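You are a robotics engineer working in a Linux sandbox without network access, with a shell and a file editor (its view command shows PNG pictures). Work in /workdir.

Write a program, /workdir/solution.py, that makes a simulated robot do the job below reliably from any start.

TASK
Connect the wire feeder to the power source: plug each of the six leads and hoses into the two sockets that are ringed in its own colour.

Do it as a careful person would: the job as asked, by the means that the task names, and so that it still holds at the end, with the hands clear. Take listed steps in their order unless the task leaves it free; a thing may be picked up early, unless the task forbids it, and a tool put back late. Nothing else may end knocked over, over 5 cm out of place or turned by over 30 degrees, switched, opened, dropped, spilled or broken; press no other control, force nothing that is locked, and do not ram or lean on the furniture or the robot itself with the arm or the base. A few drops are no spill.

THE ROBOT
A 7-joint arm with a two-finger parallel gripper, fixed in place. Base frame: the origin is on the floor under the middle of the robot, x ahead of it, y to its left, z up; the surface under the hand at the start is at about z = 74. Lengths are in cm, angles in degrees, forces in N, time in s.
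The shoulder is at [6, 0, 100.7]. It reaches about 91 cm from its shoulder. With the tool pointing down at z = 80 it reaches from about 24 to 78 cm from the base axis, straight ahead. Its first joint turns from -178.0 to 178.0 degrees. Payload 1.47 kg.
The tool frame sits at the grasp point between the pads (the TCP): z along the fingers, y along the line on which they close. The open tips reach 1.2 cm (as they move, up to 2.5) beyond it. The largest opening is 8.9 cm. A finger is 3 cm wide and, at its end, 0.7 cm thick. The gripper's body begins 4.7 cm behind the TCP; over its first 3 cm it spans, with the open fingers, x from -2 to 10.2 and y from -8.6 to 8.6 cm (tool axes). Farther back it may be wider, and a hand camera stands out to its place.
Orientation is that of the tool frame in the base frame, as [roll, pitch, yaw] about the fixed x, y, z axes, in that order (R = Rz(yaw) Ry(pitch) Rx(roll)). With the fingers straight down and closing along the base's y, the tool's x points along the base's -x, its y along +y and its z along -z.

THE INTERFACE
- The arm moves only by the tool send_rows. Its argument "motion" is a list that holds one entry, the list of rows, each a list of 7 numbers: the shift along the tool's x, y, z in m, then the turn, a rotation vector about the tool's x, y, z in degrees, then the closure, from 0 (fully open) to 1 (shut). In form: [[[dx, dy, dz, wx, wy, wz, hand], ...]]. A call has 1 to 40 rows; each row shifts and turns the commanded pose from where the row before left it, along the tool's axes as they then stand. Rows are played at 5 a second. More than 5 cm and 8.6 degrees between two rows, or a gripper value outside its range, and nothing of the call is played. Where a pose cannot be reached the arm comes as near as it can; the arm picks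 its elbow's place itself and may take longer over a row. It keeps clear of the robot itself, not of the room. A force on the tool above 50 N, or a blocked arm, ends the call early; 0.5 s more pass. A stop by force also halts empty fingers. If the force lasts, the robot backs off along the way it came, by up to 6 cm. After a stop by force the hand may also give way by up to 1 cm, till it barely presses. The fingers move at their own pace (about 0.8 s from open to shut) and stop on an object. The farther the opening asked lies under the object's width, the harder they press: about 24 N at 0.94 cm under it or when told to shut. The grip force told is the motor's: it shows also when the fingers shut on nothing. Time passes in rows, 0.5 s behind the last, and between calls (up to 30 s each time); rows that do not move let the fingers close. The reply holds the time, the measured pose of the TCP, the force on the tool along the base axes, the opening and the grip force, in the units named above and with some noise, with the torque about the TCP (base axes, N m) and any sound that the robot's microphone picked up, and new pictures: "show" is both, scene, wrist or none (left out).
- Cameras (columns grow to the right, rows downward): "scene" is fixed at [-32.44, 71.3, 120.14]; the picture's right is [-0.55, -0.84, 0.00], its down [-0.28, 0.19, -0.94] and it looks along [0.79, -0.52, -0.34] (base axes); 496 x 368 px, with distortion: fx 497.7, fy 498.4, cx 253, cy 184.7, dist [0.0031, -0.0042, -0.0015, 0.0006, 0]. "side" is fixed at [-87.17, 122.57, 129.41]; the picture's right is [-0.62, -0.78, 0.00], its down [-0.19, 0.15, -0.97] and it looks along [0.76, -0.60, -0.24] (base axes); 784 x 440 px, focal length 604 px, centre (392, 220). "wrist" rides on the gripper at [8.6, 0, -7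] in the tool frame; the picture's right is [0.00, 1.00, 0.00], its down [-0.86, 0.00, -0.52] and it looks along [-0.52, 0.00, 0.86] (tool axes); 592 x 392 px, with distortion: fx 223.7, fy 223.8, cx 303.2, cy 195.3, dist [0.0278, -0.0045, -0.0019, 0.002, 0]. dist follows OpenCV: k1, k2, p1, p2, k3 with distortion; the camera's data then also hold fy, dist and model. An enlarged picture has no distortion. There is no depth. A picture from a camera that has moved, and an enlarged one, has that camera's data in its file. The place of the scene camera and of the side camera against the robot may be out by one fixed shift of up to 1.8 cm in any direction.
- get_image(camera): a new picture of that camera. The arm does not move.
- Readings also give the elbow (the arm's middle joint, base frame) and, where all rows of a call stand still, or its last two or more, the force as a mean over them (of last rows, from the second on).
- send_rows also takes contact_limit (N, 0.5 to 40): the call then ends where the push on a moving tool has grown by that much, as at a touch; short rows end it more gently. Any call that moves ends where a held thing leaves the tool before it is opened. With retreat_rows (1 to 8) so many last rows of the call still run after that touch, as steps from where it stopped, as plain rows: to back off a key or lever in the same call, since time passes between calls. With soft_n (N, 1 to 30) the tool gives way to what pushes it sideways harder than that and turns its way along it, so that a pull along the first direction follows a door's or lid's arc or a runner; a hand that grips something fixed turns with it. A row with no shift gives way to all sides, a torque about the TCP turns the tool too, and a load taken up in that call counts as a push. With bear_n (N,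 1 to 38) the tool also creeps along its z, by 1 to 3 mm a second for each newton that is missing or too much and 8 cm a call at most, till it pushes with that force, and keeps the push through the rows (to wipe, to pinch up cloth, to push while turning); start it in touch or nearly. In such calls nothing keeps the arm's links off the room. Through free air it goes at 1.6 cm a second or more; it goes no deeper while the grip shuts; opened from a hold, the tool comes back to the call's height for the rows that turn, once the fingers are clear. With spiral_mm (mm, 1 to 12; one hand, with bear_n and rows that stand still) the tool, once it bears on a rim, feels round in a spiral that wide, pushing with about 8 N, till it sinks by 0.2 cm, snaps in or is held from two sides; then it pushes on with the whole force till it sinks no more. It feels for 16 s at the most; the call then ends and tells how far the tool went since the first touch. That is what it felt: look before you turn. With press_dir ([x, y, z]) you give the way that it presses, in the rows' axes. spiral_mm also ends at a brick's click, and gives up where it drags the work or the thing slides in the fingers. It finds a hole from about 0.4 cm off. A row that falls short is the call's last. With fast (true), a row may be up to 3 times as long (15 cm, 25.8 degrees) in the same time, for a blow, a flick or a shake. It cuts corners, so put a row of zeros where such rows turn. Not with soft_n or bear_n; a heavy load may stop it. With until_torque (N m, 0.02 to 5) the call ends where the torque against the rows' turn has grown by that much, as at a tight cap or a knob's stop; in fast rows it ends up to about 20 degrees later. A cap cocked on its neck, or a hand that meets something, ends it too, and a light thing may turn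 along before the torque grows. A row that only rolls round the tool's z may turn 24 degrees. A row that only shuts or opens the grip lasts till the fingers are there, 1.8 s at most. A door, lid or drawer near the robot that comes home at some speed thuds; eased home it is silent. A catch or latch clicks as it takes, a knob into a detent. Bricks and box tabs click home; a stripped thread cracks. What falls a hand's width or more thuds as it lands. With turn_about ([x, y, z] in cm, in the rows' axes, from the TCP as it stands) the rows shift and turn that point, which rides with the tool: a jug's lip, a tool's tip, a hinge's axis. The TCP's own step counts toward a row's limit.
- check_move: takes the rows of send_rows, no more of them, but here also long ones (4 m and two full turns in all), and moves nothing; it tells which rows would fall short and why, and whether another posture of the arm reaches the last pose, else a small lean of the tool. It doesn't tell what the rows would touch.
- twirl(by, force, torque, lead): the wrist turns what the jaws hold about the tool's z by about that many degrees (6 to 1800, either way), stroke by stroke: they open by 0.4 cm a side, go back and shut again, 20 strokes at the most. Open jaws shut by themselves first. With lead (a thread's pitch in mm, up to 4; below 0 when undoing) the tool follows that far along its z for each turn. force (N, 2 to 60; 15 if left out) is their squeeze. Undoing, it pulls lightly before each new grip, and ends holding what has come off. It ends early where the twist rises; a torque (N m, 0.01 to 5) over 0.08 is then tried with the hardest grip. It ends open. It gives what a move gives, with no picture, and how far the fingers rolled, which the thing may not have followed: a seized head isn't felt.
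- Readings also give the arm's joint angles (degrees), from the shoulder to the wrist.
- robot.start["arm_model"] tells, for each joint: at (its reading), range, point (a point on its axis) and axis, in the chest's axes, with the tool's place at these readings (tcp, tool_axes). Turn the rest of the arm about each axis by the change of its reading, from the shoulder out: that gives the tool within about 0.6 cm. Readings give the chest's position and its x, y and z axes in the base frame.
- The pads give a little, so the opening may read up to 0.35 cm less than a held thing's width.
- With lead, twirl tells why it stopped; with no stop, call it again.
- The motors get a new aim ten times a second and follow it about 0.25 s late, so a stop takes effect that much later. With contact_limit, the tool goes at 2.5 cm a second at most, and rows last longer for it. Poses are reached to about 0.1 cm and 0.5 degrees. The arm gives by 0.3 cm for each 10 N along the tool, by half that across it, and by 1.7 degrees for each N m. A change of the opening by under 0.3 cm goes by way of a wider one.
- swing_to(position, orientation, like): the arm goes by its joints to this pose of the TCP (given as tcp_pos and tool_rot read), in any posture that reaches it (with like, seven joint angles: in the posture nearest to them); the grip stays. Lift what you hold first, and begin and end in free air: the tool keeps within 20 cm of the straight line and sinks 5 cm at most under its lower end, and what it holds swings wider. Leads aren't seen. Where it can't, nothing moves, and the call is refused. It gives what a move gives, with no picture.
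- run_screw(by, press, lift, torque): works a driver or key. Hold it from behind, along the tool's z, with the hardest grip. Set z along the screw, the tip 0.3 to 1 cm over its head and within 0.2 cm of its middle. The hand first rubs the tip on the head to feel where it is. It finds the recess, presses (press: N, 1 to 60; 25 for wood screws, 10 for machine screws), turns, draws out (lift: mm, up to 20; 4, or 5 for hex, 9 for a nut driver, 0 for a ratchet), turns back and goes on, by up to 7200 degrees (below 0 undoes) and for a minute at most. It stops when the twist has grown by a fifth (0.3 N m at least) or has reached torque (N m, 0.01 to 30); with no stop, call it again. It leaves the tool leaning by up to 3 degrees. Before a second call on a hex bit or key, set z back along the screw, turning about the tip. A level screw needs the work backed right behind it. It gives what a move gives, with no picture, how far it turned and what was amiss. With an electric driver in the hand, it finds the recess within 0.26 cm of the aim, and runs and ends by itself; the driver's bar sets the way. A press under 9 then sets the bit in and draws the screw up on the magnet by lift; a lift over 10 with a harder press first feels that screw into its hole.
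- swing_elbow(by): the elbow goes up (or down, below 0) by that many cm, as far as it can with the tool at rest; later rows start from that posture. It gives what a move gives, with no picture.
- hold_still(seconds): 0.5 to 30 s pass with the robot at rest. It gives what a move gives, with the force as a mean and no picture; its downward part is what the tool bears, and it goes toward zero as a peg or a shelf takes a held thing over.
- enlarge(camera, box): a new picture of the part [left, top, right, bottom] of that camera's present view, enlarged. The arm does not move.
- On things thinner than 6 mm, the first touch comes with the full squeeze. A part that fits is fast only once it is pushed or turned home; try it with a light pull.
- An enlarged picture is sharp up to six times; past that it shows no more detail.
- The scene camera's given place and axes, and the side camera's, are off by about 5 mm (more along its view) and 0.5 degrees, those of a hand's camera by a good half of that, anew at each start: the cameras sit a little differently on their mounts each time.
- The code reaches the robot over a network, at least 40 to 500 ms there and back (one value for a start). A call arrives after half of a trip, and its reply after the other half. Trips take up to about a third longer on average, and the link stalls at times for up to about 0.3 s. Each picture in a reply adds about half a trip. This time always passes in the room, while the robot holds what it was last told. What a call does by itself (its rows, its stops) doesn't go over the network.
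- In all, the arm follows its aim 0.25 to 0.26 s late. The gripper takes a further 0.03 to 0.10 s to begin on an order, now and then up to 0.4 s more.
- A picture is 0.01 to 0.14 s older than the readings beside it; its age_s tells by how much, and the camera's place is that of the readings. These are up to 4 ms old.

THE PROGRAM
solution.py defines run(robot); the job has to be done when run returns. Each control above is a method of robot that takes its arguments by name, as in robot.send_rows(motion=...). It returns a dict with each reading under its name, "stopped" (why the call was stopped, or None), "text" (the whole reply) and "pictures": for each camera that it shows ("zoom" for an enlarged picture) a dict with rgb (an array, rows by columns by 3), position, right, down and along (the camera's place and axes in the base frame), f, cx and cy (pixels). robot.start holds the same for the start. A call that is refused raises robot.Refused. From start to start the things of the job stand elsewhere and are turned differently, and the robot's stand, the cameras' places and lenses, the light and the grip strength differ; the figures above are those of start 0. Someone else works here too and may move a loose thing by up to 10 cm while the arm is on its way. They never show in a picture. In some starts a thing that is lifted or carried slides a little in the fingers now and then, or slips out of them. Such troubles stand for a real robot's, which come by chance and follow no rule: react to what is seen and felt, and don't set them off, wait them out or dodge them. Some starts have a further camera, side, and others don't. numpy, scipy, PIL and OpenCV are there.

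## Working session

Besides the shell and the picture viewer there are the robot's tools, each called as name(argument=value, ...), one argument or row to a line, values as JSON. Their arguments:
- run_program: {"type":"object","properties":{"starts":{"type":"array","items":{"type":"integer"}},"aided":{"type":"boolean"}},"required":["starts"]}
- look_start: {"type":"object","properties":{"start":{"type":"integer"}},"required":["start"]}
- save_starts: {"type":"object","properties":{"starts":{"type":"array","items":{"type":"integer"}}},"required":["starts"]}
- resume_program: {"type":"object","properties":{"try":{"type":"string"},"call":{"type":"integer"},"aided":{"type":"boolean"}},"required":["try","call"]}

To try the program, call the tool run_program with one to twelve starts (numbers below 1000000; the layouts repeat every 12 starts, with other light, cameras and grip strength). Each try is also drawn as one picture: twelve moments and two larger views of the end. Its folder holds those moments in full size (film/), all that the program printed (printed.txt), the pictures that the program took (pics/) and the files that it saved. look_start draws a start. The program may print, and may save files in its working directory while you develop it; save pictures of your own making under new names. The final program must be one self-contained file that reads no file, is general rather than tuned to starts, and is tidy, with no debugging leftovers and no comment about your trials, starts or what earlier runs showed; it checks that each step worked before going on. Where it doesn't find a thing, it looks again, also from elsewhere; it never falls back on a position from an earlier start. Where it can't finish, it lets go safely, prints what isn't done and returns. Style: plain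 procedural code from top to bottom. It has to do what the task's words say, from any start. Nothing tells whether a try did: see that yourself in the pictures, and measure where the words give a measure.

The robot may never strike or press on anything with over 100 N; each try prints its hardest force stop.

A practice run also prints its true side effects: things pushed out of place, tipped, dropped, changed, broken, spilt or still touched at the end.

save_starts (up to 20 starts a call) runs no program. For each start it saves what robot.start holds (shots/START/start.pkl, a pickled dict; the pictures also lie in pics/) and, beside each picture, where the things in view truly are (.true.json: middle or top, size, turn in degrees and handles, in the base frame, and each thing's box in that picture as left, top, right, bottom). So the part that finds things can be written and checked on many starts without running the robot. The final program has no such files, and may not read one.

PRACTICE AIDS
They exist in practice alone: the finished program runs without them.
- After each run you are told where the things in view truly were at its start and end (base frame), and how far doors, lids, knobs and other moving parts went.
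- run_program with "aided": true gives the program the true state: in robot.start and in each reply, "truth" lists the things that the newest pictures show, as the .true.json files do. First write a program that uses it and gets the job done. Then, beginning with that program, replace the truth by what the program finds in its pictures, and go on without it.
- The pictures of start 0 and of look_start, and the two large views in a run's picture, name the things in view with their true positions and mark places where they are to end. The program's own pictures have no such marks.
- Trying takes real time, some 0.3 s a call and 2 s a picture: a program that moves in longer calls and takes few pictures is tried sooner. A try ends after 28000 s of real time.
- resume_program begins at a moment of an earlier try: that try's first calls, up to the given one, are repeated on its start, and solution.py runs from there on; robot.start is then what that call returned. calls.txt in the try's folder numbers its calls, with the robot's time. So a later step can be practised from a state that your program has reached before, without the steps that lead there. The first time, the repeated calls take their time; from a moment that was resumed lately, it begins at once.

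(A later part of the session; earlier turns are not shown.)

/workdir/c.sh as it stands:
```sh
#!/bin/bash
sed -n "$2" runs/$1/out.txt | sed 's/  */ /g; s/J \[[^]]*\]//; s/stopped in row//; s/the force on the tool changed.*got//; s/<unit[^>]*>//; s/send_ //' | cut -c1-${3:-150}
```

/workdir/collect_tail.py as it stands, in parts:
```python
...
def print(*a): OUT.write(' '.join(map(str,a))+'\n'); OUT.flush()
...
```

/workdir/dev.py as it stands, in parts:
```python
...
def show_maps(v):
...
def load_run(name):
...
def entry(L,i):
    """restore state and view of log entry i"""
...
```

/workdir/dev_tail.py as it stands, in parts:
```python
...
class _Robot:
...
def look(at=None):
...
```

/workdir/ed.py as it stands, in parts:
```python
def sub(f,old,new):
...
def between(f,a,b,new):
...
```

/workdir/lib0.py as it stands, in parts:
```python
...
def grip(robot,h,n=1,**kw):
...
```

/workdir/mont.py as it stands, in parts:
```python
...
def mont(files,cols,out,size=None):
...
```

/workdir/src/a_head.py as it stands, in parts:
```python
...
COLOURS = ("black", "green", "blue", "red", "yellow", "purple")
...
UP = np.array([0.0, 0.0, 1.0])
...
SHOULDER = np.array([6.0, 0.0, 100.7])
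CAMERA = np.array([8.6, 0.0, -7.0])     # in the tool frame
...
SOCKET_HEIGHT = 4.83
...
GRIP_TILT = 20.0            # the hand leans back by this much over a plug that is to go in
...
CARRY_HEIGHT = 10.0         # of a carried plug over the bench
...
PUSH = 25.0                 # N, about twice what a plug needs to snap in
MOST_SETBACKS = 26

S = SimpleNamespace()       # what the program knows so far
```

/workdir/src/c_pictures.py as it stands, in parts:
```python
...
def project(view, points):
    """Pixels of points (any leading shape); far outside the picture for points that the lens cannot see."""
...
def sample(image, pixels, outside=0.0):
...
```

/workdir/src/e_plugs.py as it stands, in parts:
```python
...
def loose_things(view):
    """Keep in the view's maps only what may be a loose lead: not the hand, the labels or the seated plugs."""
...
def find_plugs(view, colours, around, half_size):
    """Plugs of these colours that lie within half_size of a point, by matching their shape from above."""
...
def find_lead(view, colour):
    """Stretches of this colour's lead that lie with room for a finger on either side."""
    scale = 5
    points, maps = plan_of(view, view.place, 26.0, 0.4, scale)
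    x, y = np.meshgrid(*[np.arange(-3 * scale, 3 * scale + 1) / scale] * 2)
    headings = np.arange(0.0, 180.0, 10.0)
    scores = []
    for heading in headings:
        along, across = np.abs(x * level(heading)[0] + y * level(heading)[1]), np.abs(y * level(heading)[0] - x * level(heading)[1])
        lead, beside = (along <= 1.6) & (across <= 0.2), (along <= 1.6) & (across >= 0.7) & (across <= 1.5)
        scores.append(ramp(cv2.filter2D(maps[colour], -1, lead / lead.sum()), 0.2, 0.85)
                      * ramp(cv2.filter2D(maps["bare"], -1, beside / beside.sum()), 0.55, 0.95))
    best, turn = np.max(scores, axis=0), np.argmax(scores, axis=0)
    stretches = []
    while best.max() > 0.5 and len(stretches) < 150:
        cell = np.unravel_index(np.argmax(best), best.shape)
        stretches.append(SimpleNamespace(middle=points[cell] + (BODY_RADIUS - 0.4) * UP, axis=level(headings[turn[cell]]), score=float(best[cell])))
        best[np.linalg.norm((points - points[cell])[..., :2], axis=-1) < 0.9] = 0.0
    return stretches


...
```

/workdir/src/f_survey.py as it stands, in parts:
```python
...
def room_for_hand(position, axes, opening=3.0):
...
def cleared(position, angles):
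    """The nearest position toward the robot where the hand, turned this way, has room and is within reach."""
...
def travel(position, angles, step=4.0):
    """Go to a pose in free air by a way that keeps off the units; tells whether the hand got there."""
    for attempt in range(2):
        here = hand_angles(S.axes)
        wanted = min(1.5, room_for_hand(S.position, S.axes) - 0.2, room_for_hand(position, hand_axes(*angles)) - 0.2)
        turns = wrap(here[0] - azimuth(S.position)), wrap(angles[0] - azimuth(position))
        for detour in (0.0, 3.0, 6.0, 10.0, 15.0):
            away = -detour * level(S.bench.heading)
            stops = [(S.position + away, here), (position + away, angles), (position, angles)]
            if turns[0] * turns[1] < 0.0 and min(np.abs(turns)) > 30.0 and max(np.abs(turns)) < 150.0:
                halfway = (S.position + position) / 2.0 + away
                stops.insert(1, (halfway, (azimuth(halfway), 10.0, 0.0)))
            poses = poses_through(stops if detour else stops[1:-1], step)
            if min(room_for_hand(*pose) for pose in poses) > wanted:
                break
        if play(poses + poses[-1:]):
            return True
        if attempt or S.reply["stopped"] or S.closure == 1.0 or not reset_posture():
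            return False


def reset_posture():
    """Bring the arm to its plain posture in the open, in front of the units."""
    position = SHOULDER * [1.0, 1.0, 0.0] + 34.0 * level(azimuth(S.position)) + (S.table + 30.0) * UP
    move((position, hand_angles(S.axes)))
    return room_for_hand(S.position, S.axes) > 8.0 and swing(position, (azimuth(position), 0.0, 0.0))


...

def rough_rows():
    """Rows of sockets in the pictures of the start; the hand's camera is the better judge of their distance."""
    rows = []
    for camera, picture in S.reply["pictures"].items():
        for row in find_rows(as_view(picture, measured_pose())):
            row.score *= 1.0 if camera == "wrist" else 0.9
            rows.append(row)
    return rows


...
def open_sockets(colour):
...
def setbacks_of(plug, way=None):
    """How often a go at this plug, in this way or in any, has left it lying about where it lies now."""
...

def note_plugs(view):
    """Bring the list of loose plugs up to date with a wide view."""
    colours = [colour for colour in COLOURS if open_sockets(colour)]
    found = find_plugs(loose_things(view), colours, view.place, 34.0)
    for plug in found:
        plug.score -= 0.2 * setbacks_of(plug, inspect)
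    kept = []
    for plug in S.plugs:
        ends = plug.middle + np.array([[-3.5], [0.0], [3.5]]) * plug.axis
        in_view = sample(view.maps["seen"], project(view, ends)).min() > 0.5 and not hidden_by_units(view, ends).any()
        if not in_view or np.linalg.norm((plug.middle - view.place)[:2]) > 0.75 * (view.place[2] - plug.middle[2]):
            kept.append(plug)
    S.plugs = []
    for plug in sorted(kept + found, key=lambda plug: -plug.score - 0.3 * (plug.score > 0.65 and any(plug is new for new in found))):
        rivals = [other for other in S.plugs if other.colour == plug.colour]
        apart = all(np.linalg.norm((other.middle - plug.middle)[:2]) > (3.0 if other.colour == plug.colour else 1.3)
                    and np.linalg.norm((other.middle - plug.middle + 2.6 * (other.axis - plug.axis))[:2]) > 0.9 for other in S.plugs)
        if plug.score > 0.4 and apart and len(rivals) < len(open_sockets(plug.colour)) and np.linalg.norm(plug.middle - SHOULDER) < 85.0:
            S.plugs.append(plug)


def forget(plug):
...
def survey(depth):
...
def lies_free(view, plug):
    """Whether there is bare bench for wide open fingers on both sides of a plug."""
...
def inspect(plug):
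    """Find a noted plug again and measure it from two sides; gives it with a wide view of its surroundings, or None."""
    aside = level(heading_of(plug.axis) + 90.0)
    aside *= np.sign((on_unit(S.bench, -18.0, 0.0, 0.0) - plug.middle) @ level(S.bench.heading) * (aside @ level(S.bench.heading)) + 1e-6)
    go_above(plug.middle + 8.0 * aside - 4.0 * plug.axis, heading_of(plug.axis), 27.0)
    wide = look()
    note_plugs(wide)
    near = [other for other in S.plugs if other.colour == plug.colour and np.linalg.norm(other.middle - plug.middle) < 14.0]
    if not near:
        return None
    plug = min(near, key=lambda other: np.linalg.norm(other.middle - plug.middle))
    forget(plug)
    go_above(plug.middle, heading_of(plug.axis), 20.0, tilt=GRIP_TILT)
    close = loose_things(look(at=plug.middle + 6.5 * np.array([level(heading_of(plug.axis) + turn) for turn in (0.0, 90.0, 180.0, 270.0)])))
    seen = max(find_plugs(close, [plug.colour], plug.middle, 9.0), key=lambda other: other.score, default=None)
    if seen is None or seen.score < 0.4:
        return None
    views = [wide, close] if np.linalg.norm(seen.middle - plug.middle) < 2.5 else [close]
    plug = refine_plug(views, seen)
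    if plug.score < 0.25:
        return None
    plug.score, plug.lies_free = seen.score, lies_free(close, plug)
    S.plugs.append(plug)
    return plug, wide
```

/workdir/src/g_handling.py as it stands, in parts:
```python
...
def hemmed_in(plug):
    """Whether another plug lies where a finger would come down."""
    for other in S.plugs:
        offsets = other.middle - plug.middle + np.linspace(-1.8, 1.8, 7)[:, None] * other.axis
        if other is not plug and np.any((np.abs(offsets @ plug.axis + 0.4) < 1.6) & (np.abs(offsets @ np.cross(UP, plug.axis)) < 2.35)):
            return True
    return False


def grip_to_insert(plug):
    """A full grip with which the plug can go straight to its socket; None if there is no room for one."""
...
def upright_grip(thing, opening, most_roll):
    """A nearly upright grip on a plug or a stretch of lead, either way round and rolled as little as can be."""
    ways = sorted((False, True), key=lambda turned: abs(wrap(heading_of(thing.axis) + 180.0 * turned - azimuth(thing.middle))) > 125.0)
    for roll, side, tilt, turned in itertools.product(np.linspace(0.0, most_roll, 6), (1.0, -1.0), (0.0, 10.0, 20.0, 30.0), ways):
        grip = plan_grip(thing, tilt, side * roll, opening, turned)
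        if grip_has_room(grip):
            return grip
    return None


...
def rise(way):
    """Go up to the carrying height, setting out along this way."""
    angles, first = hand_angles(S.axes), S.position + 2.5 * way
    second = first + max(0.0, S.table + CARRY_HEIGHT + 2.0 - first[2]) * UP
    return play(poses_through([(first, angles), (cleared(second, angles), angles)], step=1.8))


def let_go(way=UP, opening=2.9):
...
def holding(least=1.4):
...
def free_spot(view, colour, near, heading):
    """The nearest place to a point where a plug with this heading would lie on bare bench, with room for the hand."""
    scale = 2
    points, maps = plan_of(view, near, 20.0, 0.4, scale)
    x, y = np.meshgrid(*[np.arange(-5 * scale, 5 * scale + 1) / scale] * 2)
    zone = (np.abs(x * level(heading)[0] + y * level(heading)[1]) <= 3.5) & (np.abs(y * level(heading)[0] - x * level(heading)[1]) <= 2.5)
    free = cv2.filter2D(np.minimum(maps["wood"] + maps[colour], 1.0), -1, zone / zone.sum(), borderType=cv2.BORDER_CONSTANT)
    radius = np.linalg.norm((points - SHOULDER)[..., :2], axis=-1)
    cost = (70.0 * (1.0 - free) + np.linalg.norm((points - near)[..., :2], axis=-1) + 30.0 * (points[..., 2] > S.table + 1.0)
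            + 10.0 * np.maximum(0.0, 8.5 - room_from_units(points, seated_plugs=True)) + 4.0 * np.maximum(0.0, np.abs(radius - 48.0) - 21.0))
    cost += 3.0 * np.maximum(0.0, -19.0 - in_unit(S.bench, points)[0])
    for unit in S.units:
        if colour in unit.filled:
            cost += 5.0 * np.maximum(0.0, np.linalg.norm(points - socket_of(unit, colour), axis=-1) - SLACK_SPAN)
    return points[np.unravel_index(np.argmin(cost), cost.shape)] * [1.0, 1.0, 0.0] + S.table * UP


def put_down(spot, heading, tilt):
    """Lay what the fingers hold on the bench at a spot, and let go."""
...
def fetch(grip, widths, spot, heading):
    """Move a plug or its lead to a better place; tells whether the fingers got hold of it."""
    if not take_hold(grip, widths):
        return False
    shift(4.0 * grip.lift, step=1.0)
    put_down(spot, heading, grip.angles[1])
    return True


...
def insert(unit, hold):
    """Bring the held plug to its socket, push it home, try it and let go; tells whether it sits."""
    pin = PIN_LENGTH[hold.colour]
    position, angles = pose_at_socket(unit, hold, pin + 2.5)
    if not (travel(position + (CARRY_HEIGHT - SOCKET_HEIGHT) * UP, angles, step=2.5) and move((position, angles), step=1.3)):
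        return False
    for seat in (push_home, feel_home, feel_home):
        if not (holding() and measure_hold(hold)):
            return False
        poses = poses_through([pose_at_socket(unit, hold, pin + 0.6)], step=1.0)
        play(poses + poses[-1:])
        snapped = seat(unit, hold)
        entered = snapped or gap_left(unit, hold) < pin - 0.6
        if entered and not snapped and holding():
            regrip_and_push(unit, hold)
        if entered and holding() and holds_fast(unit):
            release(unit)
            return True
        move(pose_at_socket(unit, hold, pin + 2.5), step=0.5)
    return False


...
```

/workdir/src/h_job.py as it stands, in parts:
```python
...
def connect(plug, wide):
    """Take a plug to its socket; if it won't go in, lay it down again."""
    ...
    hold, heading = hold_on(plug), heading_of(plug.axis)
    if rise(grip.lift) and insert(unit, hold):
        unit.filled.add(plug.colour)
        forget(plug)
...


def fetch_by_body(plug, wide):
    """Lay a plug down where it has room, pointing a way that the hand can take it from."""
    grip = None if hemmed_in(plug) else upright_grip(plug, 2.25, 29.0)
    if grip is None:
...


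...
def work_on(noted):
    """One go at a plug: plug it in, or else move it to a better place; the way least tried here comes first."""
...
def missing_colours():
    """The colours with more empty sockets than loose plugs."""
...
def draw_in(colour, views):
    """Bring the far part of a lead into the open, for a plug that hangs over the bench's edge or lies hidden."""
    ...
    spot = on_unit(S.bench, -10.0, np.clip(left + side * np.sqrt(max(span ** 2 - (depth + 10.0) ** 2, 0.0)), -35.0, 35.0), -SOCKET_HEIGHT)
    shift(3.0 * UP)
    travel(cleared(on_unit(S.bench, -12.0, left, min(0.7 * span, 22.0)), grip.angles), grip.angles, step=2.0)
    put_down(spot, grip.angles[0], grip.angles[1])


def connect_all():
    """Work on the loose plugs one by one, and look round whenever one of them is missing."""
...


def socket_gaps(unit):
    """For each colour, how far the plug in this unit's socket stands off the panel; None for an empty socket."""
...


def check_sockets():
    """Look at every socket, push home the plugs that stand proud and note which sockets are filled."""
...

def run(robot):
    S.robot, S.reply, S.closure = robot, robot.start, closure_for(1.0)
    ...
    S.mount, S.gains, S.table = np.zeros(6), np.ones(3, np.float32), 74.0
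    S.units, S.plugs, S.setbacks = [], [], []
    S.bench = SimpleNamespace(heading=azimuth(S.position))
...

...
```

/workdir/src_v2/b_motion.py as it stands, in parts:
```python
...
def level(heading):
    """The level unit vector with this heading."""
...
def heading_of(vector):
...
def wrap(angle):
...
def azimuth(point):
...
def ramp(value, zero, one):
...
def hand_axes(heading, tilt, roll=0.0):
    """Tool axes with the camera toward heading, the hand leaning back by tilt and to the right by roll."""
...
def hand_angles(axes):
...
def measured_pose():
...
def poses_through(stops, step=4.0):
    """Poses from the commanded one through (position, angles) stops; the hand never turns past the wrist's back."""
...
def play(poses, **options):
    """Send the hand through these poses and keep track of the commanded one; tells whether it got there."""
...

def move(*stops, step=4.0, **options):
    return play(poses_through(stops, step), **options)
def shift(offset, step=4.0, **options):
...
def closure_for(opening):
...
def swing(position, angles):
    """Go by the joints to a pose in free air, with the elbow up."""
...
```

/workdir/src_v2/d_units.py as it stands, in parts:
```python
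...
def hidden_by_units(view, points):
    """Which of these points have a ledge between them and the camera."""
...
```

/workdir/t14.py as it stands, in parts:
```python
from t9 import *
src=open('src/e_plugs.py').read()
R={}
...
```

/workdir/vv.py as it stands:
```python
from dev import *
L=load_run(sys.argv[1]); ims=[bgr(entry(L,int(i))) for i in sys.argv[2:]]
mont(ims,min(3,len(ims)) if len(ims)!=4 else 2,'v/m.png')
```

```bash
cd /workdir && ./c.sh 017_start13 '888,1135p' 175 | grep -v 'show\|^ *\.c[0-9]* t[0-9]* [0-9]* *\[[0-9.,]*9[0-9]\.[0-9]*\] \[[-0-9.]*,31\|^ *VIEW' | cut -c1-175 | head -120
```

```text
> work_on <black [22.86,50.56,74.89] h84 p0 s0.82>
 > inspect <black [22.86,50.56,74.89] h84 p0 s0.82>
 .c392 t898 9 [14.03,42.51,91.92] [84.0,25.0,-0.0] F [0.5,0.4,-0.3] w 2.91  
 plugs bla[23,51]1.00 blu[26,47]0.49
 .c394 t902 4 [22.43,44.94,85.31] [84.0,20.0,0.0] F [-0.7,-0.1,-0.1] w 2.91  
 = refine_plug <black [22.81,50.22,74.89] h80 p0 s0.62>
 < inspect (<black [22.81,50.22,74.89] h80 p0 s0.97> view98)
 > connect <black [22.81,50.22,74.89] h80 p0 s0.97> view98
 = hemmed_in False
 = grip_to_insert <position=[22.64,49.24,76.9] angles=(80.11 20.00 0.00) opening=2.90 depth=0.80>
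 > take_hold <position=[22.64,49.24,76.9] angles=(80.11 20.00 0.00) opening=2.90 depth=0.80> (1.60 2.05)
 .c396 t904 3 [22.55,49.25,79.92] [80.0,20.0,0.0] F [-0.2,0.3,-1.0] w 2.91  
 .c397 t906 8 contact [22.64,49.24,76.95] [80.0,20.0,-0.0] F [1.0,0.8,1.1] w 2.91  
 .c398 t908 1 [22.59,49.22,76.92] [80.0,20.0,-0.0] F [-0.1,-0.5,-0.4] w 1.80  
 < take_hold True
 .c399 t910 6 [22.65,49.21,86.05] [80.0,20.0,-0.0] F [0.0,0.7,-0.8] w 1.80  
 > insert  <colour=black middle=[0.26,0.0,2.26] lean=20.20>
 .c400 t912 6 [22.57,50.99,85.99] [74.0,20.0,-0.0] F [-0.2,0.2,-0.1] w 1.80  out of reach, approached as far as the arm can: row 2 (row 2: joint 1 at its end (1 is at the shou
 < insert False
 .c401 t913 3 [22.64,50.89,88.54] [74.0,20.0,-0.0] F [0.5,0.0,-0.8] w 1.80  
 = free_spot [22.31,49.22,74.0]
 > put_down [22.31,49.22,74.0] 80.11 20.20
 .c402 t914 2 [22.33,49.19,88.49] [80.0,20.0,0.0] F [0.1,0.5,-0.4] w 1.80  
 .c403 t916 6 [22.28,49.16,79.22] [80.0,20.0,0.0] F [0.2,0.1,-0.8] w 1.80  
 .c404 t918 6 contact [22.29,49.23,76.97] [80.0,20.0,-0.0] F [-0.1,0.3,-0.4] w 1.80  
 .c405 t920 1 [22.28,49.23,76.94] [80.0,20.0,-0.0] F [-0.9,-0.1,0.2] w 2.91  
 .c406 t922 6 [22.22,49.17,85.9] [80.0,20.0,-0.0] F [-0.2,0.2,0.4] w 2.91  
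 < connect put back
> work_on <blue [26.41,46.57,74.89] h84 p0 s0.49>
 > inspect <blue [26.41,46.57,74.89] h84 p0 s0.49>
 .c407 t924 5 [17.67,38.63,91.9] [84.0,25.0,0.0] F [-0.6,-0.4,0.7] w 2.91  
 plugs bla[23,50]0.98
> survey -12.00
 plugs bla[22,50]0.84
 plugs blu[27,47]0.45
 plugs blu[27,47]0.45
 plugs blu[27,47]0.45
< survey (view101 view102 view103 view104)
> draw_in black (view101 view102 view103 view104)
 .c417 t955 21 [32.37,54.12,95.4] [73.0,22.0,-0.0] F [-0.6,-0.2,0.2] w 2.91  out of reach, approached as far as the arm can: row 17 (row 17: joint 1 at its end (1 is at the sh
 > reset_posture
 .c418 t958 7 [20.78,30.5,104.03] [73.0,22.0,-0.0] F [0.1,-0.1,0.1] w 2.91  
 .c419 t960 swing positio,orienta,like [20.88,30.59,103.98] [64.0,-0.0,-0.0] F [-0.8,-1.1,-0.1] w 2.91  
 < reset_posture True
 .c420 t963 10 [26.45,62.52,95.23] [100.0,20.0,0.0] F [-0.1,-0.3,0.8] w 2.91  
 = grip_on_lead <position=[24.23,66.56,85.76] angles=(50.00 30.00 0.00) opening=1.70 depth=0.80>
 > take_hold <position=[24.23,66.56,85.76] angles=(50.00 30.00 0.00) opening=1.70 depth=0.80> (0.15 1.30)
 .c422 t967 9 [24.06,66.5,88.66] [50.0,30.0,0.0] F [-0.5,0.6,0.8] w 1.73  
 .c423 t970 8 contact [24.28,66.39,85.82] [50.0,30.0,0.0] F [0.7,-0.3,-0.2] w 1.73  
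 .c424 t971 1 [24.27,66.39,85.81] [50.0,30.0,-0.0] F [0.3,0.0,-0.2] w 0.00  
 .c425 t973 1 [24.28,66.39,85.81] [50.0,30.0,-0.0] F [-0.4,-0.7,0.9] w 1.98  
 .c426 t974 3 [24.21,66.39,88.28] [50.0,30.0,-0.0] F [-0.3,1.2,0.4] w 1.98  
 < take_hold False
> survey -16.00
 plugs bla[22,51]0.85 blu[27,47]0.45
 plugs blu[27,47]0.46
 plugs blu[27,47]0.46
 plugs blu[27,47]0.46
< survey (view106 view107 view108 view109)
> draw_in black (view106 view107 view108 view109)
 .c435 t1005 18 [18.64,66.68,95.21] [-10.0,20.0,0.0] F [-0.2,-0.6,0.6] w 1.98  
 = grip_on_lead <position=[25.16,66.5,85.56] angles=(110.00 10.00 0.00) opening=1.70 depth=0.80>
 > take_hold <position=[25.16,66.5,85.56] angles=(110.00 10.00 0.00) opening=1.70 depth=0.80> (0.15 1.30)
 .c437 t1011 19 [25.18,66.54,88.46] [110.0,10.0,-0.0] F [0.0,0.3,0.6] w 1.70  
 .c438 t1014 8 contact [25.17,66.43,85.61] [110.0,10.0,-0.0] F [-0.3,0.6,0.5] w 1.70  
 .c439 t1015 1 [25.13,66.43,85.61] [110.0,10.0,-0.0] F [0.2,0.5,-0.8] w 0.00  
 .c440 t1017 1 [25.13,66.43,85.61] [110.0,10.0,-0.0] F [0.4,0.0,-0.5] w 2.00  
 .c441 t1018 3 [24.48,65.77,88.2] [110.0,10.0,-0.0] F [0.0,0.0,-0.1] w 2.00  
 < take_hold False
> survey -20.00
 plugs bla[23,51]0.85 blu[27,47]0.46
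 plugs blu[27,47]0.49
 plugs blu[27,47]0.49
 plugs blu[27,47]0.49
< survey (view111 view112 view113 view114)
> draw_in black (view111 view112 view113 view114)
 .c450 t1048 17 [22.73,65.43,86.29] [60.0,20.0,-0.0] F [-0.1,-0.7,-0.3] w 2.00  
 = grip_on_lead <position=[24.6,67.92,85.76] angles=(30.00 30.00 0.00) opening=1.70 depth=0.80>
 > take_hold <position=[24.6,67.92,85.76] angles=(30.00 30.00 0.00) opening=1.70 depth=0.80> (0.15 1.30)
 .c452 t1052 6 [24.58,67.97,88.72] [30.0,30.0,0.0] F [-0.4,0.0,-0.5] w 1.70  
 .c453 t1054 8 contact [24.63,67.9,85.73] [30.0,30.0,0.0] F [0.1,0.3,2.3] w 1.70  
 .c454 t1056 1 [24.62,67.9,85.65] [30.0,30.0,-0.0] F [0.6,-0.8,1.3] w 0.01  
 .c455 t1057 1 [24.57,67.92,85.74] [30.0,30.0,0.0] F [-0.5,1.2,1.4] w 1.96  
 .c456 t1058 3 [23.99,67.23,88.23] [30.0,30.0,0.0] F [-0.1,-0.6,-0.2] w 2.01  
 < take_hold False
> survey -12.00
 plugs blu[27,47]0.49
 plugs blu[27,47]0.49
 plugs blu[27,46]0.46
 plugs bla[22,50]0.81 blu[27,46]0.46
< survey (view116 view117 view118 view119)
> work_on <black [22.35,50.31,74.89] h72 p0 s0.81>
 > inspect <black [22.35,50.31,74.89] h72 p0 s0.81>
 .c465 t1087 10 [11.99,44.25,91.94] [72.0,25.0,-0.0] F [0.0,0.5,-0.1] w 2.01  
 plugs bla[23,51]0.95
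 .c467 t1091 4 [21.96,44.89,85.26] [84.0,20.0,0.0] F [-0.4,0.1,-0.4] w 2.01  
 = refine_plug <black [22.47,50.22,74.89] h78 p0 s0.61>
 < inspect (<black [22.47,50.22,74.89] h78 p0 s0.97> view120)
 > connect <black [22.47,50.22,74.89] h78 p0 s0.97> view120
 = hemmed_in False
 = grip_to_insert <position=[22.27,49.25,76.9] angles=(78.49 20.00 0.00) opening=2.90 depth=0.80>
 > take_hold <position=[22.27,49.25,76.9] angles=(78.49 20.00 0.00) opening=2.90 depth=0.80> (1.60 2.05)
 .c469 t1094 3 [22.2,49.36,79.86] [78.0,20.0,0.0] F [0.5,0.8,0.2] w 2.87  
 .c470 t1096 8 contact [22.28,49.18,76.89] [79.0,20.0,-0.0] F [0.7,0.6,-0.6] w 2.87  
 .c471 t1098 1 [22.33,49.2,76.9] [78.0,20.0,-0.0] F [-0.8,-0.2,0.7] w 1.81  
 < take_hold True
 .c472 t1100 6 [22.39,49.24,85.91] [78.0,20.0,-0.0] F [-0.2,0.9,0.6] w 1.81  
 > insert  <colour=black middle=[0.27,-0.0,2.24] lean=20.20>
 .c473 t1102 6 [22.12,59.0,85.97] [46.0,20.0,-0.0] F [0.4,0.8,-0.3] w 1.81  
 .c474 t1104 5 [21.96,58.99,80.75] [46.0,20.0,0.0] F [0.4,0.4,0.6] w 1.81  
 = measure_hold True
 hold <colour=black middle=[0.16,0.0,2.31] lean=20.51>
 .c476 t1107 4 [23.45,60.41,80.77] [45.0,21.0,0.0] F [0.9,0.1,0.6] w 1.81  
 > push_home  <colour=black middle=[0.16,0.0,2.31] lean=20.51>
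 .c477 t1111 16 contact [25.03,62.03,80.8] [45.0,20.0,0.0] F [-0.5,-1.6,1.1] w 1.81  STOP  15:  heard: snap
 < push_home True
 > holds_fast 
 .c478 t1112 3 [25.01,62.01,80.72] [45.0,21.0,0.0] F [2.9,5.2,-2.6] w 1.81  
 .c479 t1113 1 [25.01,62.02,80.73] [45.0,21.0,0.0] F [0.6,0.1,-2.1] w 1.81  
 < holds_fast True
```

```bash
cd /workdir && python3 vv.py 017_start13 82 100 102 105 124 132
```

```text
(no output)
```

View /workdir/v/m.png

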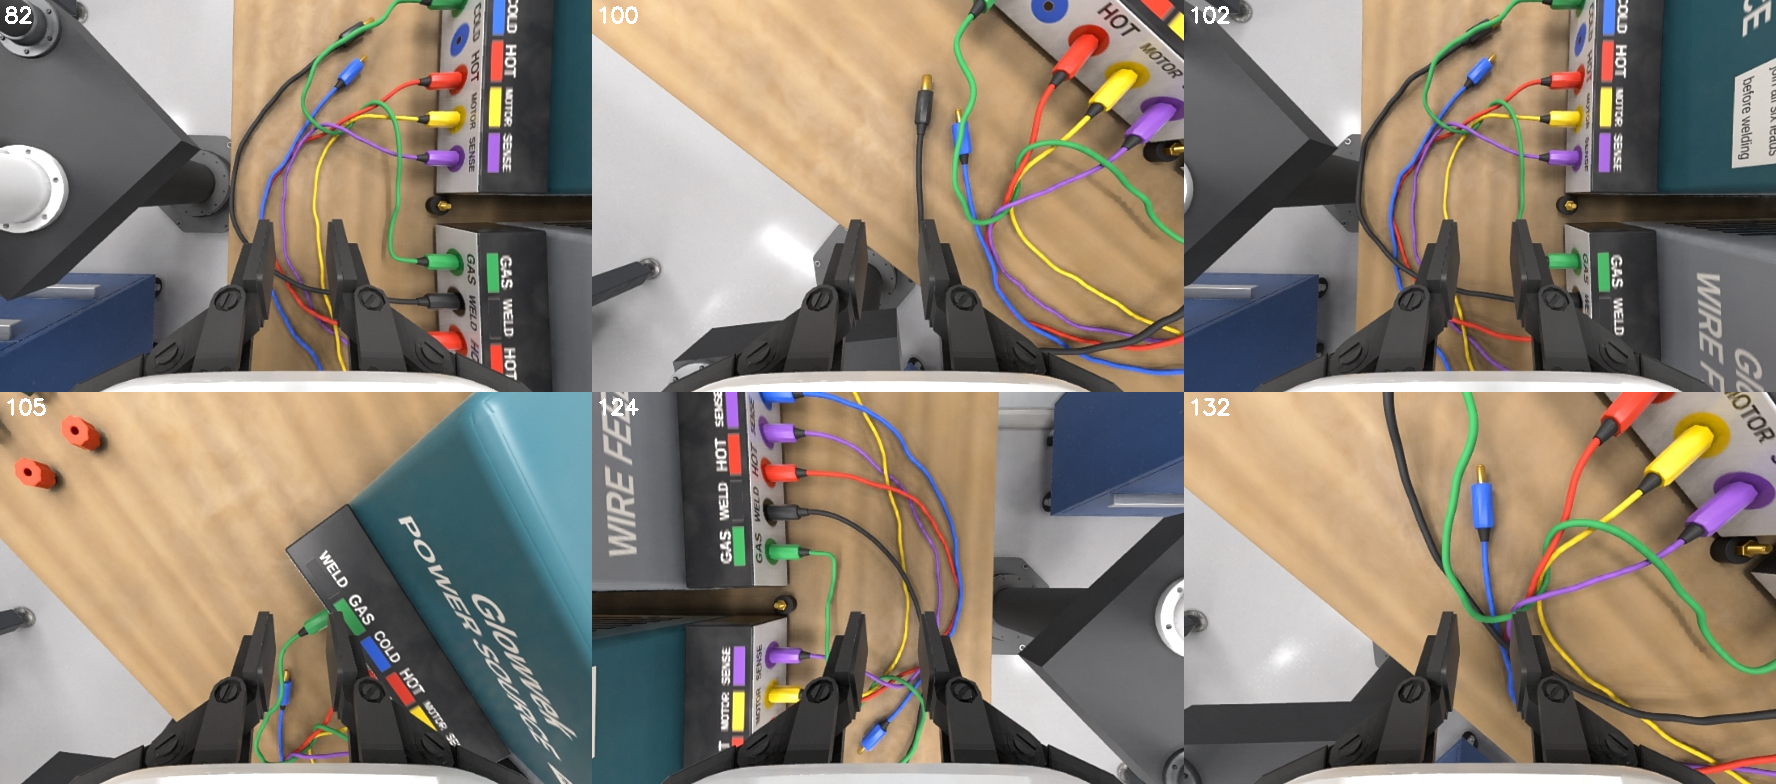

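```bash
cd /workdir && ./c.sh 017_start13 '1117,1134p;1153,1185p' 230; cat dev.py | head -60; python3 - <<'EOF'
from dev import *
L=load_run('017_start13')
for i in (78,82,100,124,132,137,138):
    print(i,[ (t['name'],t.get('middle'),t.get('size')) for t in L[i]['truth'] if 'blue plug' in t['name']])
EOF
```

```text
> draw_in blue (view128 view129 view130 view131)
 .c500 t1174 20 [26.65,37.5,86.34] [90.0,20.0,-0.0] F [0.0,-0.3,0.5] w 2.92  
 .c501 t1175 1 show [26.65,37.47,86.34] [90.0,20.0,-0.0] F [1.1,0.0,0.9] w 2.92  
 VIEW 132 call 501
 = grip_on_lead <position=[26.79,41.34,76.54] angles=(100.00 0.00 0.00) opening=1.70 depth=0.80>
 > take_hold <position=[26.79,41.34,76.54] angles=(100.00 0.00 0.00) opening=1.70 depth=0.80> (0.15 1.30)
 .c502 t1177 5 [26.79,41.32,79.54] [100.0,0.0,0.0] F [0.5,-0.1,-0.9] w 1.73  
 .c503 t1180 8 contact [26.79,41.34,76.55] [100.0,0.0,0.0] F [-0.2,-0.2,0.7] w 1.73  
 .c504 t1181 1 [26.78,41.33,76.55] [100.0,0.0,0.0] F [-0.3,0.7,-0.8] w 0.46  
 < take_hold True
 .c505 t1182 1 [26.82,41.34,79.5] [100.0,0.0,0.0] F [1.4,0.2,-1.4] w 0.46  
 .c506 t1186 26 [38.18,34.28,87.43] [101.0,3.0,0.0] F [-2.3,5.1,-1.8] w 0.46  STOP  12: the force on the tool passed its limit at 57 N (the readings are from after the stop); the commanded pose is now the measured one
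 > put_down [33.18,44.16,74.0] 100.00 0.00
 .c507 t1188 6 [33.11,44.19,87.3] [100.0,-0.0,-0.0] F [0.4,-0.8,-0.9] w 0.46  
 .c508 t1190 6 [32.51,43.41,78.94] [100.0,-0.0,-0.0] F [0.5,1.4,0.8] w 0.46  
 .c509 t1193 6 contact [32.59,43.53,77.56] [100.0,0.0,-0.0] F [-0.1,1.5,2.3] w 0.46  STOP  6: 
 .c510 t1194 1 [32.5,43.44,77.48] [100.0,-0.0,0.0] F [-1.0,0.0,-0.3] w 2.90  
 .c511 t1196 6 [32.55,43.42,86.03] [100.0,-0.0,0.0] F [-0.2,-0.6,-0.6] w 2.90  
> work_on <blue [29.74,48.73,74.89] h84 p0 s0.85>
 > inspect <blue [29.74,48.73,74.89] h84 p0 s0.85>
 .c520 t1223 18 [20.83,40.87,91.95] [84.0,25.0,0.0] F [-0.3,-0.8,-0.1] w 2.90  
 .c521 t1224 1 show [20.83,40.83,91.95] [84.0,25.0,0.0] F [-0.4,0.2,-0.3] w 2.90  
 VIEW 137 call 521
 plugs blu[30,49]0.77
 .c522 t1227 5 [30.83,43.01,85.45] [96.0,20.0,-0.0] F [0.7,-0.4,0.0] w 2.90  
 VIEW 138 call 523
 = refine_plug <blue [29.96,48.38,74.89] h90 p0 s0.56>
 < inspect (<blue [29.96,48.38,74.89] h90 p0 s0.95> view137)
 > connect <blue [29.96,48.38,74.89] h90 p0 s0.95> view137
 = hemmed_in False
 = grip_to_insert <position=[29.96,47.38,76.9] angles=(89.80 20.00 0.00) opening=2.25 depth=0.80>
 > take_hold <position=[29.96,47.38,76.9] angles=(89.80 20.00 0.00) opening=2.25 depth=0.80> (1.60 2.05)
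 .c524 t1230 3 [29.91,47.3,79.89] [90.0,20.0,-0.0] F [-0.4,-1.0,-0.5] w 2.26  
 .c525 t1232 8 contact [29.97,47.4,76.95] [90.0,20.0,-0.0] F [-1.3,-0.2,2.0] w 2.26  
 .c526 t1234 1 [29.97,47.42,77.0] [90.0,20.0,-0.0] F [0.2,0.0,2.0] w 1.78  
 < take_hold True
 .c527 t1236 6 [29.93,47.43,85.88] [90.0,20.0,-0.0] F [0.4,-1.2,-0.1] w 1.78  
 > insert  <colour=blue middle=[0.17,-0.0,2.31] lean=20.30>
 .c528 t1238 7 [29.42,52.1,85.95] [45.0,20.0,-0.0] F [1.1,-0.6,-0.8] w 1.78  
 .c529 t1240 4 [29.28,52.14,80.72] [45.0,20.0,-0.0] F [-0.6,0.8,-0.7] w 1.78  
 VIEW 139 call 530
 = measure_hold True
 hold <colour=blue middle=[0.27,0.0,2.07] lean=26.65>
 .c531 t1243 3 [30.56,53.42,80.44] [45.0,27.0,0.0] F [-0.3,-0.8,-0.4] w 1.78  
 > push_home  <colour=blue middle=[0.27,0.0,2.07] lean=26.65>
 .c532 t1245 15 contact [30.91,53.83,80.43] [46.0,26.0,0.0] F [-1.3,-1.7,-0.6] w 1.78  STOP  8: 
 < push_home False
 = gap_left 1.62
 .c533 t1247 5 [29.27,52.06,80.45] [45.0,27.0,-0.0] F [0.4,0.0,-0.5] w 1.78  
 VIEW 140 call 534
 = measure_hold True
import os,glob,json,pickle,sys,time,numpy as np,cv2
import geo
from mont import mont
def source(parts=None):
    return ''.join(open(f).read() for f in sorted(glob.glob('/workdir/%s/*.py'%os.environ.get('SRC','src'))) if parts is None or f.split('/')[-1][0] in parts)
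G={}
exec(compile(source(),'src','exec'),G); globals().update({k:v for k,v in G.items() if not k.startswith('__')})
S.mount=np.zeros(6); S.table=74.0; S.gains=np.ones(3,np.float32)
def start_view(i):
    s=pickle.load(open(f'/workdir/shots/{i}/start.pkl','rb')); S.reply=s
    return as_view(s['pictures']['wrist'],measured_pose())
def load_log(path):
    L=pickle.load(open(path,'rb'))
    for e in L:
        v=SimpleNamespace(**e['view']); v.maps=colour_maps(v.rgb); e['view']=remount(v,S.mount)
    return L
def setup_from(L,idx):
    rows=sum([find_rows(L[i]['view']) for i in idx],[])
    S.units=best_rows(rows); V=[L[i]['view'] for i in idx]; ok=measure_units(V)
    for u in S.units:
        fits=np.sum([ring_colours(v,u) for v in V],axis=0); u.colours=[COLOURS[j] for j in optimize.linear_sum_assignment(-fits)[1]]; u.filled=set()
    S.table=S.units[0].middle[2]-SOCKET_HEIGHT
    for e in L: remount(e['view'],S.mount)
    return ok
def show_maps(v):
    col=dict(black=(60,60,60),green=(0,200,0),blue=(255,80,0),red=(0,0,255),yellow=(0,255,255),purple=(255,0,200),brass=(0,110,220),wood=(150,170,180))
    out=np.full(v.rgb.shape,255.)
    for k in ('wood','brass')+COLOURS: a=v.maps[k][...,None]; out=out*(1-a)+a*np.array(col[k])
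    return out.astype(np.uint8)
def draw_plug(im,v,p,k=1,col=(255,0,255)):
    a,b=project(v,np.array([p.middle-1.8*p.axis,p.middle+(1.8+PIN_LENGTH[p.colour])*p.axis]))
    f=lambda q: tuple(np.int32(np.round((q+.5)*k-.5)).tolist())
    cv2.line(im,f(a),f(b),col,1); cv2.circle(im,f(b),2,col,-1); cv2.putText(im,'%s%.2f'%(p.colour[:3],getattr(p,'score',0)),f(b+[4,0]),0,0.4,(255,255,255),1)
def load_run(name):
    L=pickle.load(open(f'/workdir/runs/{name}/log.pkl','rb')); return L
def entry(L,i):
    """restore state and view of log entry i"""
    e=L[i]; st=e['state']
    S.units=[SimpleNamespace(**u) for u in st['units']]; S.mount=st['mount']; S.table=st['table']; S.bench=SimpleNamespace(**st['bench'])
    S.plugs=[SimpleNamespace(**p) for p in st['plugs']]; S.setbacks=list(st['setbacks'])
    v=SimpleNamespace(**e['view']); v.rgb=cv2.imdecode(v.rgb,1); v.maps=colour_maps(v.rgb); v.n=i; return remount(v,S.mount)
def tagged(name,what):
    """view numbers followed by a line with what"""
    out=[];n=None
    for l in open(f'/workdir/runs/{name}/out.txt'):
        if 'VIEW' in l: n=int(l.split()[1])
        if what in l: out.append((n,l.strip()))
    return out
def bgr(v,text=None):
    im=v.rgb[:,:,::-1].copy(); cv2.putText(im,str(v.n)+' '+(text or ''),(4,22),0,0.7,(255,255,255),2); return im
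78 [('blue plug', None, [1.8, 1.8, 6.4]), ('blue plug', None, [1.8, 1.8, 6.4])]
82 [('blue plug', None, [1.8, 1.8, 6.4]), ('blue plug', None, [1.8, 1.8, 6.4])]
100 [('blue plug', None, [1.8, 1.8, 6.4]), ('blue plug', None, [1.8, 1.8, 6.4])]
124 [('blue plug', None, [1.8, 1.8, 6.4]), ('blue plug', None, [1.8, 1.8, 6.4])]
132 [('blue plug', None, [1.8, 1.8, 6.4]), ('blue plug', None, [1.8, 1.8, 6.4])]
137 [('blue plug', None, [1.8, 1.8, 6.4]), ('blue plug', None, [1.8, 1.8, 6.4])]
138 [('blue plug', None, [1.8, 1.8, 6.4]), ('blue plug', None, [1.8, 1.8, 6.4])]
```

```bash
cd /workdir && python3 - <<'EOF'
from dev import *
L=load_run('017_start13')
print([t for t in L[82]['truth'] if 'blue plug' in t['name']][0])
for i in (78,82,100,124,132,137,138):
    print(i,[ [v for k,v in t.items() if k in('middle','centre','center','pos','top','turn')] for t in L[i]['truth'] if 'blue plug' in t['name']])
ims=[]
for i in (82,100,124,132):
    v=loose_things(entry(L,i)); p=np.array([26.5,46.7,74.9]); c=project(v,p).astype(int)
    for im in (v.rgb[:,:,::-1],show_maps(v)):
        im=cv2.copyMakeBorder(im,60,60,60,60,0)[c[1]+10:c[1]+110,c[0]+10:c[0]+110]; ims.append(cv2.resize(im,None,fx=3,fy=3,interpolation=cv2.INTER_CUBIC))
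    print(i,[(p.middle.round(1),round(p.score,2)) for p in find_plugs(v,['blue'],v.place,34.)])
mont(ims,4,'v/m.png')
EOF
```

```text
{'name': 'blue plug', 'centre': [26.6, 46.6, 74.9], 'size': [1.8, 1.8, 6.4], 'yaw': 3.0, 'tilt': 90, 'foot_top_z': [74.0, 75.8]}
78 [[[22.1, 48.1, 75.1]], [[68.2, 22.7, 78.8]]]
82 [[[26.6, 46.6, 74.9]], [[68.2, 22.7, 78.8]]]
100 [[[26.6, 46.6, 74.9]], [[68.2, 22.7, 78.8]]]
124 [[[26.6, 46.5, 74.9]], [[68.2, 22.7, 78.8]]]
132 [[[26.6, 46.5, 74.9]], [[68.2, 22.7, 78.8]]]
137 [[[29.9, 48.5, 75.2]], [[68.2, 22.7, 78.8]]]
138 [[[29.9, 48.5, 75.2]], [[68.2, 22.7, 78.8]]]
82 [(array([26.6, 46.6, 74.9]), 0.86)]
100 [(array([26.6, 46.4, 74.9]), 0.34)]
124 []
132 [(array([26.8, 46.6, 74.9]), 0.89)]
```

View /workdir/v/m.png

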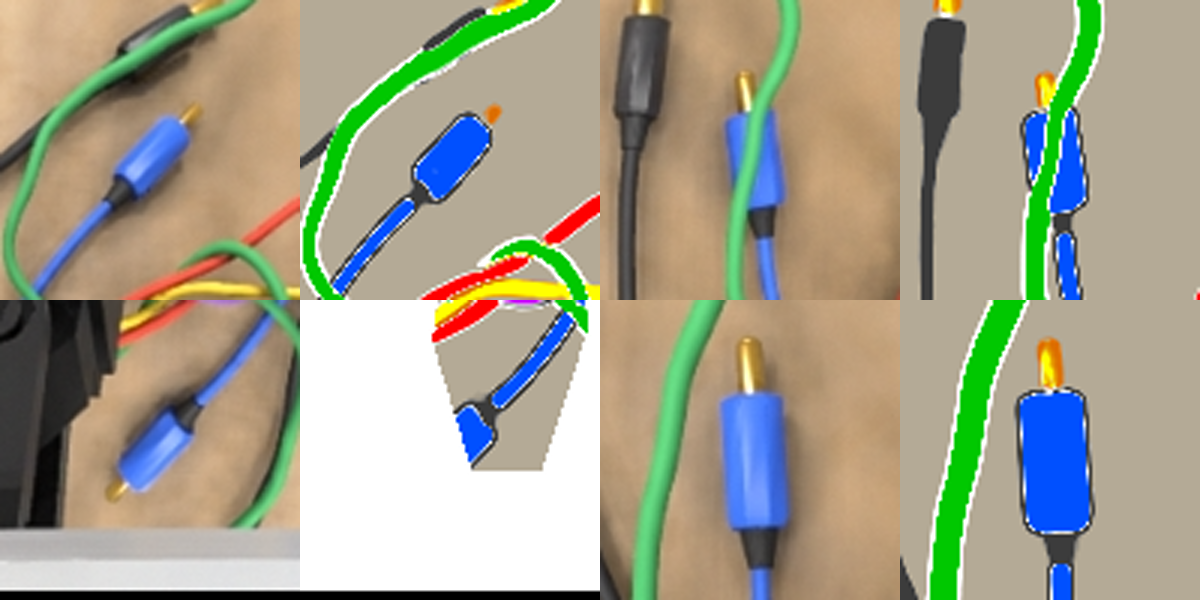

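```bash
cd /workdir && python3 - <<'EOF'
import re,glob,numpy as np
rows=[]
for f in sorted(glob.glob('runs/01[4-7]*/out.txt')):
    L=open(f).read().split('\n')
    for i,l in enumerate(L):
        if '> insert' in l:
            fs=[]
            for k in (-1,1,2):
                m=re.search(r' F \[([-\d.,]+)\]',L[i+k]); fs.append(np.linalg.norm(eval(m.group(1))) if m else np.nan)
            rows.append((f.split('/')[1],i,*fs))
a=np.array([r[2:] for r in rows]); print(len(a),np.nanpercentile(a,[50,90,99,100],axis=0).round(1))
print([(r[0],r[1],np.round(r[2:],1).tolist()) for r in rows if np.nanmax(r[2:])>5])
EOF
```

```text
150 [[0.9 0.8 0.8]
 [1.5 1.4 1.4]
 [3.  1.8 1.7]
 [3.9 2.7 1.9]]
[]
```

```bash
cd /workdir && rm -rf src_v3 && cp -r src src_v3 && cat > p.py <<'EOF'
from ed import *
sub('a_head.py','MOST_SETBACKS = 26','TUG = 10.0                  # N; a carried lead that pulls harder has caught on something\nMOST_SETBACKS = 40')

# guarded carrying
sub('b_motion.py','''def move(*stops''','''def carry(poses):
    """Like play, but with a thing in the fingers the move ends as soon as its lead is pulled taut."""
    return play(poses, contact_limit=TUG) if S.closure == 1.0 else play(poses)


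def move(*stops''')
sub('f_survey.py','        if play(poses + poses[-1:]):','        if carry(poses + poses[-1:]):')
sub('g_handling.py','    return play(poses_through([(first, angles), (cleared(second, angles), angles)], step=1.8))','    return carry(poses_through([(first, angles), (cleared(second, angles), angles)], step=1.8))')
sub('g_handling.py','''    shift(4.0 * grip.lift, step=1.0)
    put_down(spot, heading, grip.angles[1])
    return True
''','''    carry(poses_through([(S.position + 4.0 * grip.lift, grip.angles)], step=1.0))
    if not holding(0.15):
        let_go()
        return False
    put_down(spot, heading, min(grip.angles[1], 30.0))
    return True
''')
sub('g_handling.py','''    if not (travel(position + (CARRY_HEIGHT - SOCKET_HEIGHT) * UP, angles, step=2.5) and move((position, angles), step=1.3)):
        return False
''','''    travel(position + (CARRY_HEIGHT - SOCKET_HEIGHT) * UP, angles, step=2.5)
    if not (holding() and travel(position, angles, step=1.3)):
        return False
''')
sub('h_job.py','''    if rise(grip.lift) and insert(unit, hold):''','''    rise(grip.lift)
    if holding() and insert(unit, hold):''')
sub('h_job.py','''    shift(3.0 * UP)
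    travel(cleared''','''    carry(poses_through([(S.position + 3.0 * UP, grip.angles)]))
    travel(cleared''')

# posture
between('f_survey.py','def reset_posture','def rough_rows','''def arm_is_wound():
    """Whether the shoulder or the wrist has drifted so far from the plain posture that a joint may meet its end."""
    joints = S.reply["joint angles"]
    return abs(joints[0] - azimuth(S.position)) > 80.0 or abs(joints[4]) > 110.0 or joints[5] < -10.0


def reset_posture():
    """Bring the arm to its plain posture in the open, in front of the units."""
    side = azimuth(S.position)
    position = SHOULDER * [1.0, 1.0, 0.0] + 34.0 * level(side) + (S.table + 30.0) * UP
    move((position, hand_angles(S.axes)))
    return room_for_hand(S.position, S.axes) > 8.0 and (swing(position, (side, 0.0, 0.0))
                                                        or swing(position + 8.0 * level(side) + 12.0 * UP, (side, 45.0, 0.0)))


def go_above(point, heading, height, tilt=25.0):
    """Put the camera this high above a point, or as near to that as the units allow."""
    angles = (azimuth(point) + np.clip(wrap(heading - azimuth(point)), -140.0, 140.0), tilt, 0.0)
    position = cleared(point + height * UP - hand_axes(*angles) @ CAMERA, angles)
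    for _ in range(2):
        if arm_is_wound():
            reset_posture()
        if travel(position, angles) and not arm_is_wound():
            break


''')

# notes
between('f_survey.py','def note_plugs','    S.plugs = []\n','''def still_there(view, plug):
    """A noted plug's score after a view: the same if out of sight, less if something lies there, none if the place is bare."""
    ends = plug.middle + np.array([[-3.5], [0.0], [3.5]]) * plug.axis
    if (sample(view.maps["seen"], project(view, ends)).min() < 0.5 or hidden_by_units(view, ends).any()
            or np.linalg.norm((plug.middle - view.place)[:2]) > 0.75 * (view.place[2] - plug.middle[2])):
        return plug.score
    body = plug.middle + np.linspace(-1.4, 1.4, 8)[:, None, None] * plug.axis + np.array([[-0.6], [0.0], [0.6]]) * np.cross(UP, plug.axis)
    covered = sample(np.max([view.maps[colour] for colour in COLOURS], axis=0), project(view, body)).mean() > 0.65
    return plug.score - 0.25 if covered else 0.0


def note_plugs(view):
    """Bring the list of loose plugs up to date with a wide view."""
    colours = [colour for colour in COLOURS if open_sockets(colour)]
    found, kept = find_plugs(loose_things(view), colours, view.place, 34.0), S.plugs
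    for plug in found:
        plug.score -= 0.15 * setbacks_of(plug, inspect) + 0.05 * setbacks_of(plug)
    for plug in kept:
        plug.score = still_there(view, plug)
''')
between('f_survey.py','''    if not near:
        return None
''','    views = [wide, close]','''    plug = min(near, key=lambda other: np.linalg.norm(other.middle - plug.middle), default=plug)
    forget(plug)
    go_above(plug.middle, heading_of(plug.axis), 20.0, tilt=GRIP_TILT)
    close = loose_things(look(at=plug.middle + 6.5 * np.array([level(heading_of(plug.axis) + turn) for turn in (0.0, 90.0, 180.0, 270.0)])))
    found = [other for other in find_plugs(close, [plug.colour], plug.middle, 9.0)
             if other.score > 0.4 or np.linalg.norm(other.middle - plug.middle + 2.0 * (other.axis - plug.axis)) < 1.2]
    if not found:
        return None
    seen = max(found, key=lambda other: other.score)
''')
sub('f_survey.py','plug.score, plug.lies_free = seen.score, lies_free(close, plug)','plug.score, plug.lies_free = max(seen.score, 0.5), lies_free(close, plug)')

# lead against its surroundings
sub('e_plugs.py','ramp(cv2.filter2D(maps[colour], -1, lead / lead.sum()), 0.2, 0.85)','ramp(cv2.filter2D(maps[colour], -1, lead / lead.sum() - beside / beside.sum()), 0.2, 0.8)')

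# grips and spots
sub('g_handling.py','(0.0, 10.0, 20.0, 30.0), ways)','(0.0, 10.0, 20.0, 30.0, 40.0), ways)')
sub('h_job.py','grip = None if hemmed_in(plug) else upright_grip(plug, 2.25, 29.0)','grip = None if hemmed_in(plug) and not setbacks_of(plug) else upright_grip(plug, 2.25, 29.0)')
sub('g_handling.py','''    for unit in S.units:
        if colour in unit.filled:
            cost += 5.0''','''    for other in S.plugs:
        if other.colour != colour:
            cost += 3.0 * np.maximum(0.0, 6.0 - np.linalg.norm(points - other.middle, axis=-1))
            if np.linalg.norm(other.middle - near) < 4.0:
                cost += 20.0 * ((points - near) @ (other.middle - near) > 0.0)
    for unit in S.units:
        if colour in unit.filled:
            cost += 5.0''')
between('h_job.py','def connect_all','def socket_gaps','')
sub('h_job.py','def run(robot):','''def look_for_missing(colours, depth):
    """Look round for the missing plugs; failing that in the sockets, and then along their leads."""
    views = survey(depth)
    for colour in colours & missing_colours():
        S.searches[colour] += 1
        if S.searches[colour] == 2 and any(colour in unit.tried - unit.filled for unit in S.units):
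            check_sockets()
        elif S.searches[colour] >= 3:
            draw_in(colour, views)


def connect_all():
    """Work on the loose plugs one by one, and look round whenever one of them is missing."""
    depths = itertools.cycle((-20.0, -12.0, -16.0))
    while len(S.setbacks) < MOST_SETBACKS:
        missing = {colour for colour in missing_colours() if S.searches[colour] < MOST_SEARCHES}
        plugs = [plug for plug in S.plugs if open_sockets(plug.colour) and setbacks_of(plug) < 6]
        if missing:
            look_for_missing(missing, next(depths))
        elif plugs:
            work_on(min(plugs, key=cost_of))
        else:
            break


def run(robot):''')
sub('h_job.py',' and any(colour in unit.tried - unit.filled for unit in S.units):',' and any(name == colour and way is insert for name, _, way in S.setbacks):')
sub('h_job.py','S.units, S.plugs, S.setbacks = [], [], []','S.units, S.plugs, S.setbacks, S.searches = [], [], [], dict.fromkeys(COLOURS, 0)')
sub('a_head.py','MOST_SETBACKS = 40','MOST_SETBACKS, MOST_SEARCHES = 36, 8')
EOF
python3 p.py && cat > tail_test.py <<'EOF'

def run(robot):
    robot=_Robot(robot)
    S.robot, S.reply, S.closure = robot, robot.start, closure_for(1.0)
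    S.position, S.axes = measured_pose()
    S.mount, S.gains, S.table = np.zeros(6), np.ones(3, np.float32), 74.0
    S.units, S.plugs, S.setbacks = [], [], []
    S.bench = SimpleNamespace(heading=azimuth(S.position))
    side = azimuth(S.position); position=S.position.copy()
    for dr,dz,t in ((0,0,0),(8,12,45),(14,18,65)):
        p=position+dr*level(side)+dz*UP
        o=Rotation.from_matrix(hand_axes(side,t,0)).as_euler("xyz", degrees=True)
        try:
            r=robot.swing_to(position=list(map(float,p)),orientation=list(map(float,o)),like=[side,0.,0.,115.,0.,40.,0.]); print(dr,dz,t,r['joint angles'],r['text'][:300]); break
        except robot.Refused as e: print('refused',dr,dz,t,e)
EOF
python3 build.py tail_test.py; sed -n 18,24p runs/017_start13/calls.txt | cut -c1-100
```

```text
18 57.6 s send_rows
19 61.2 s send_rows
20 64.0 s send_rows
21 64.8 s enlarge
22 67.2 s send_rows
23 68.3 s send_rows
24 71.1 s send_rows
```

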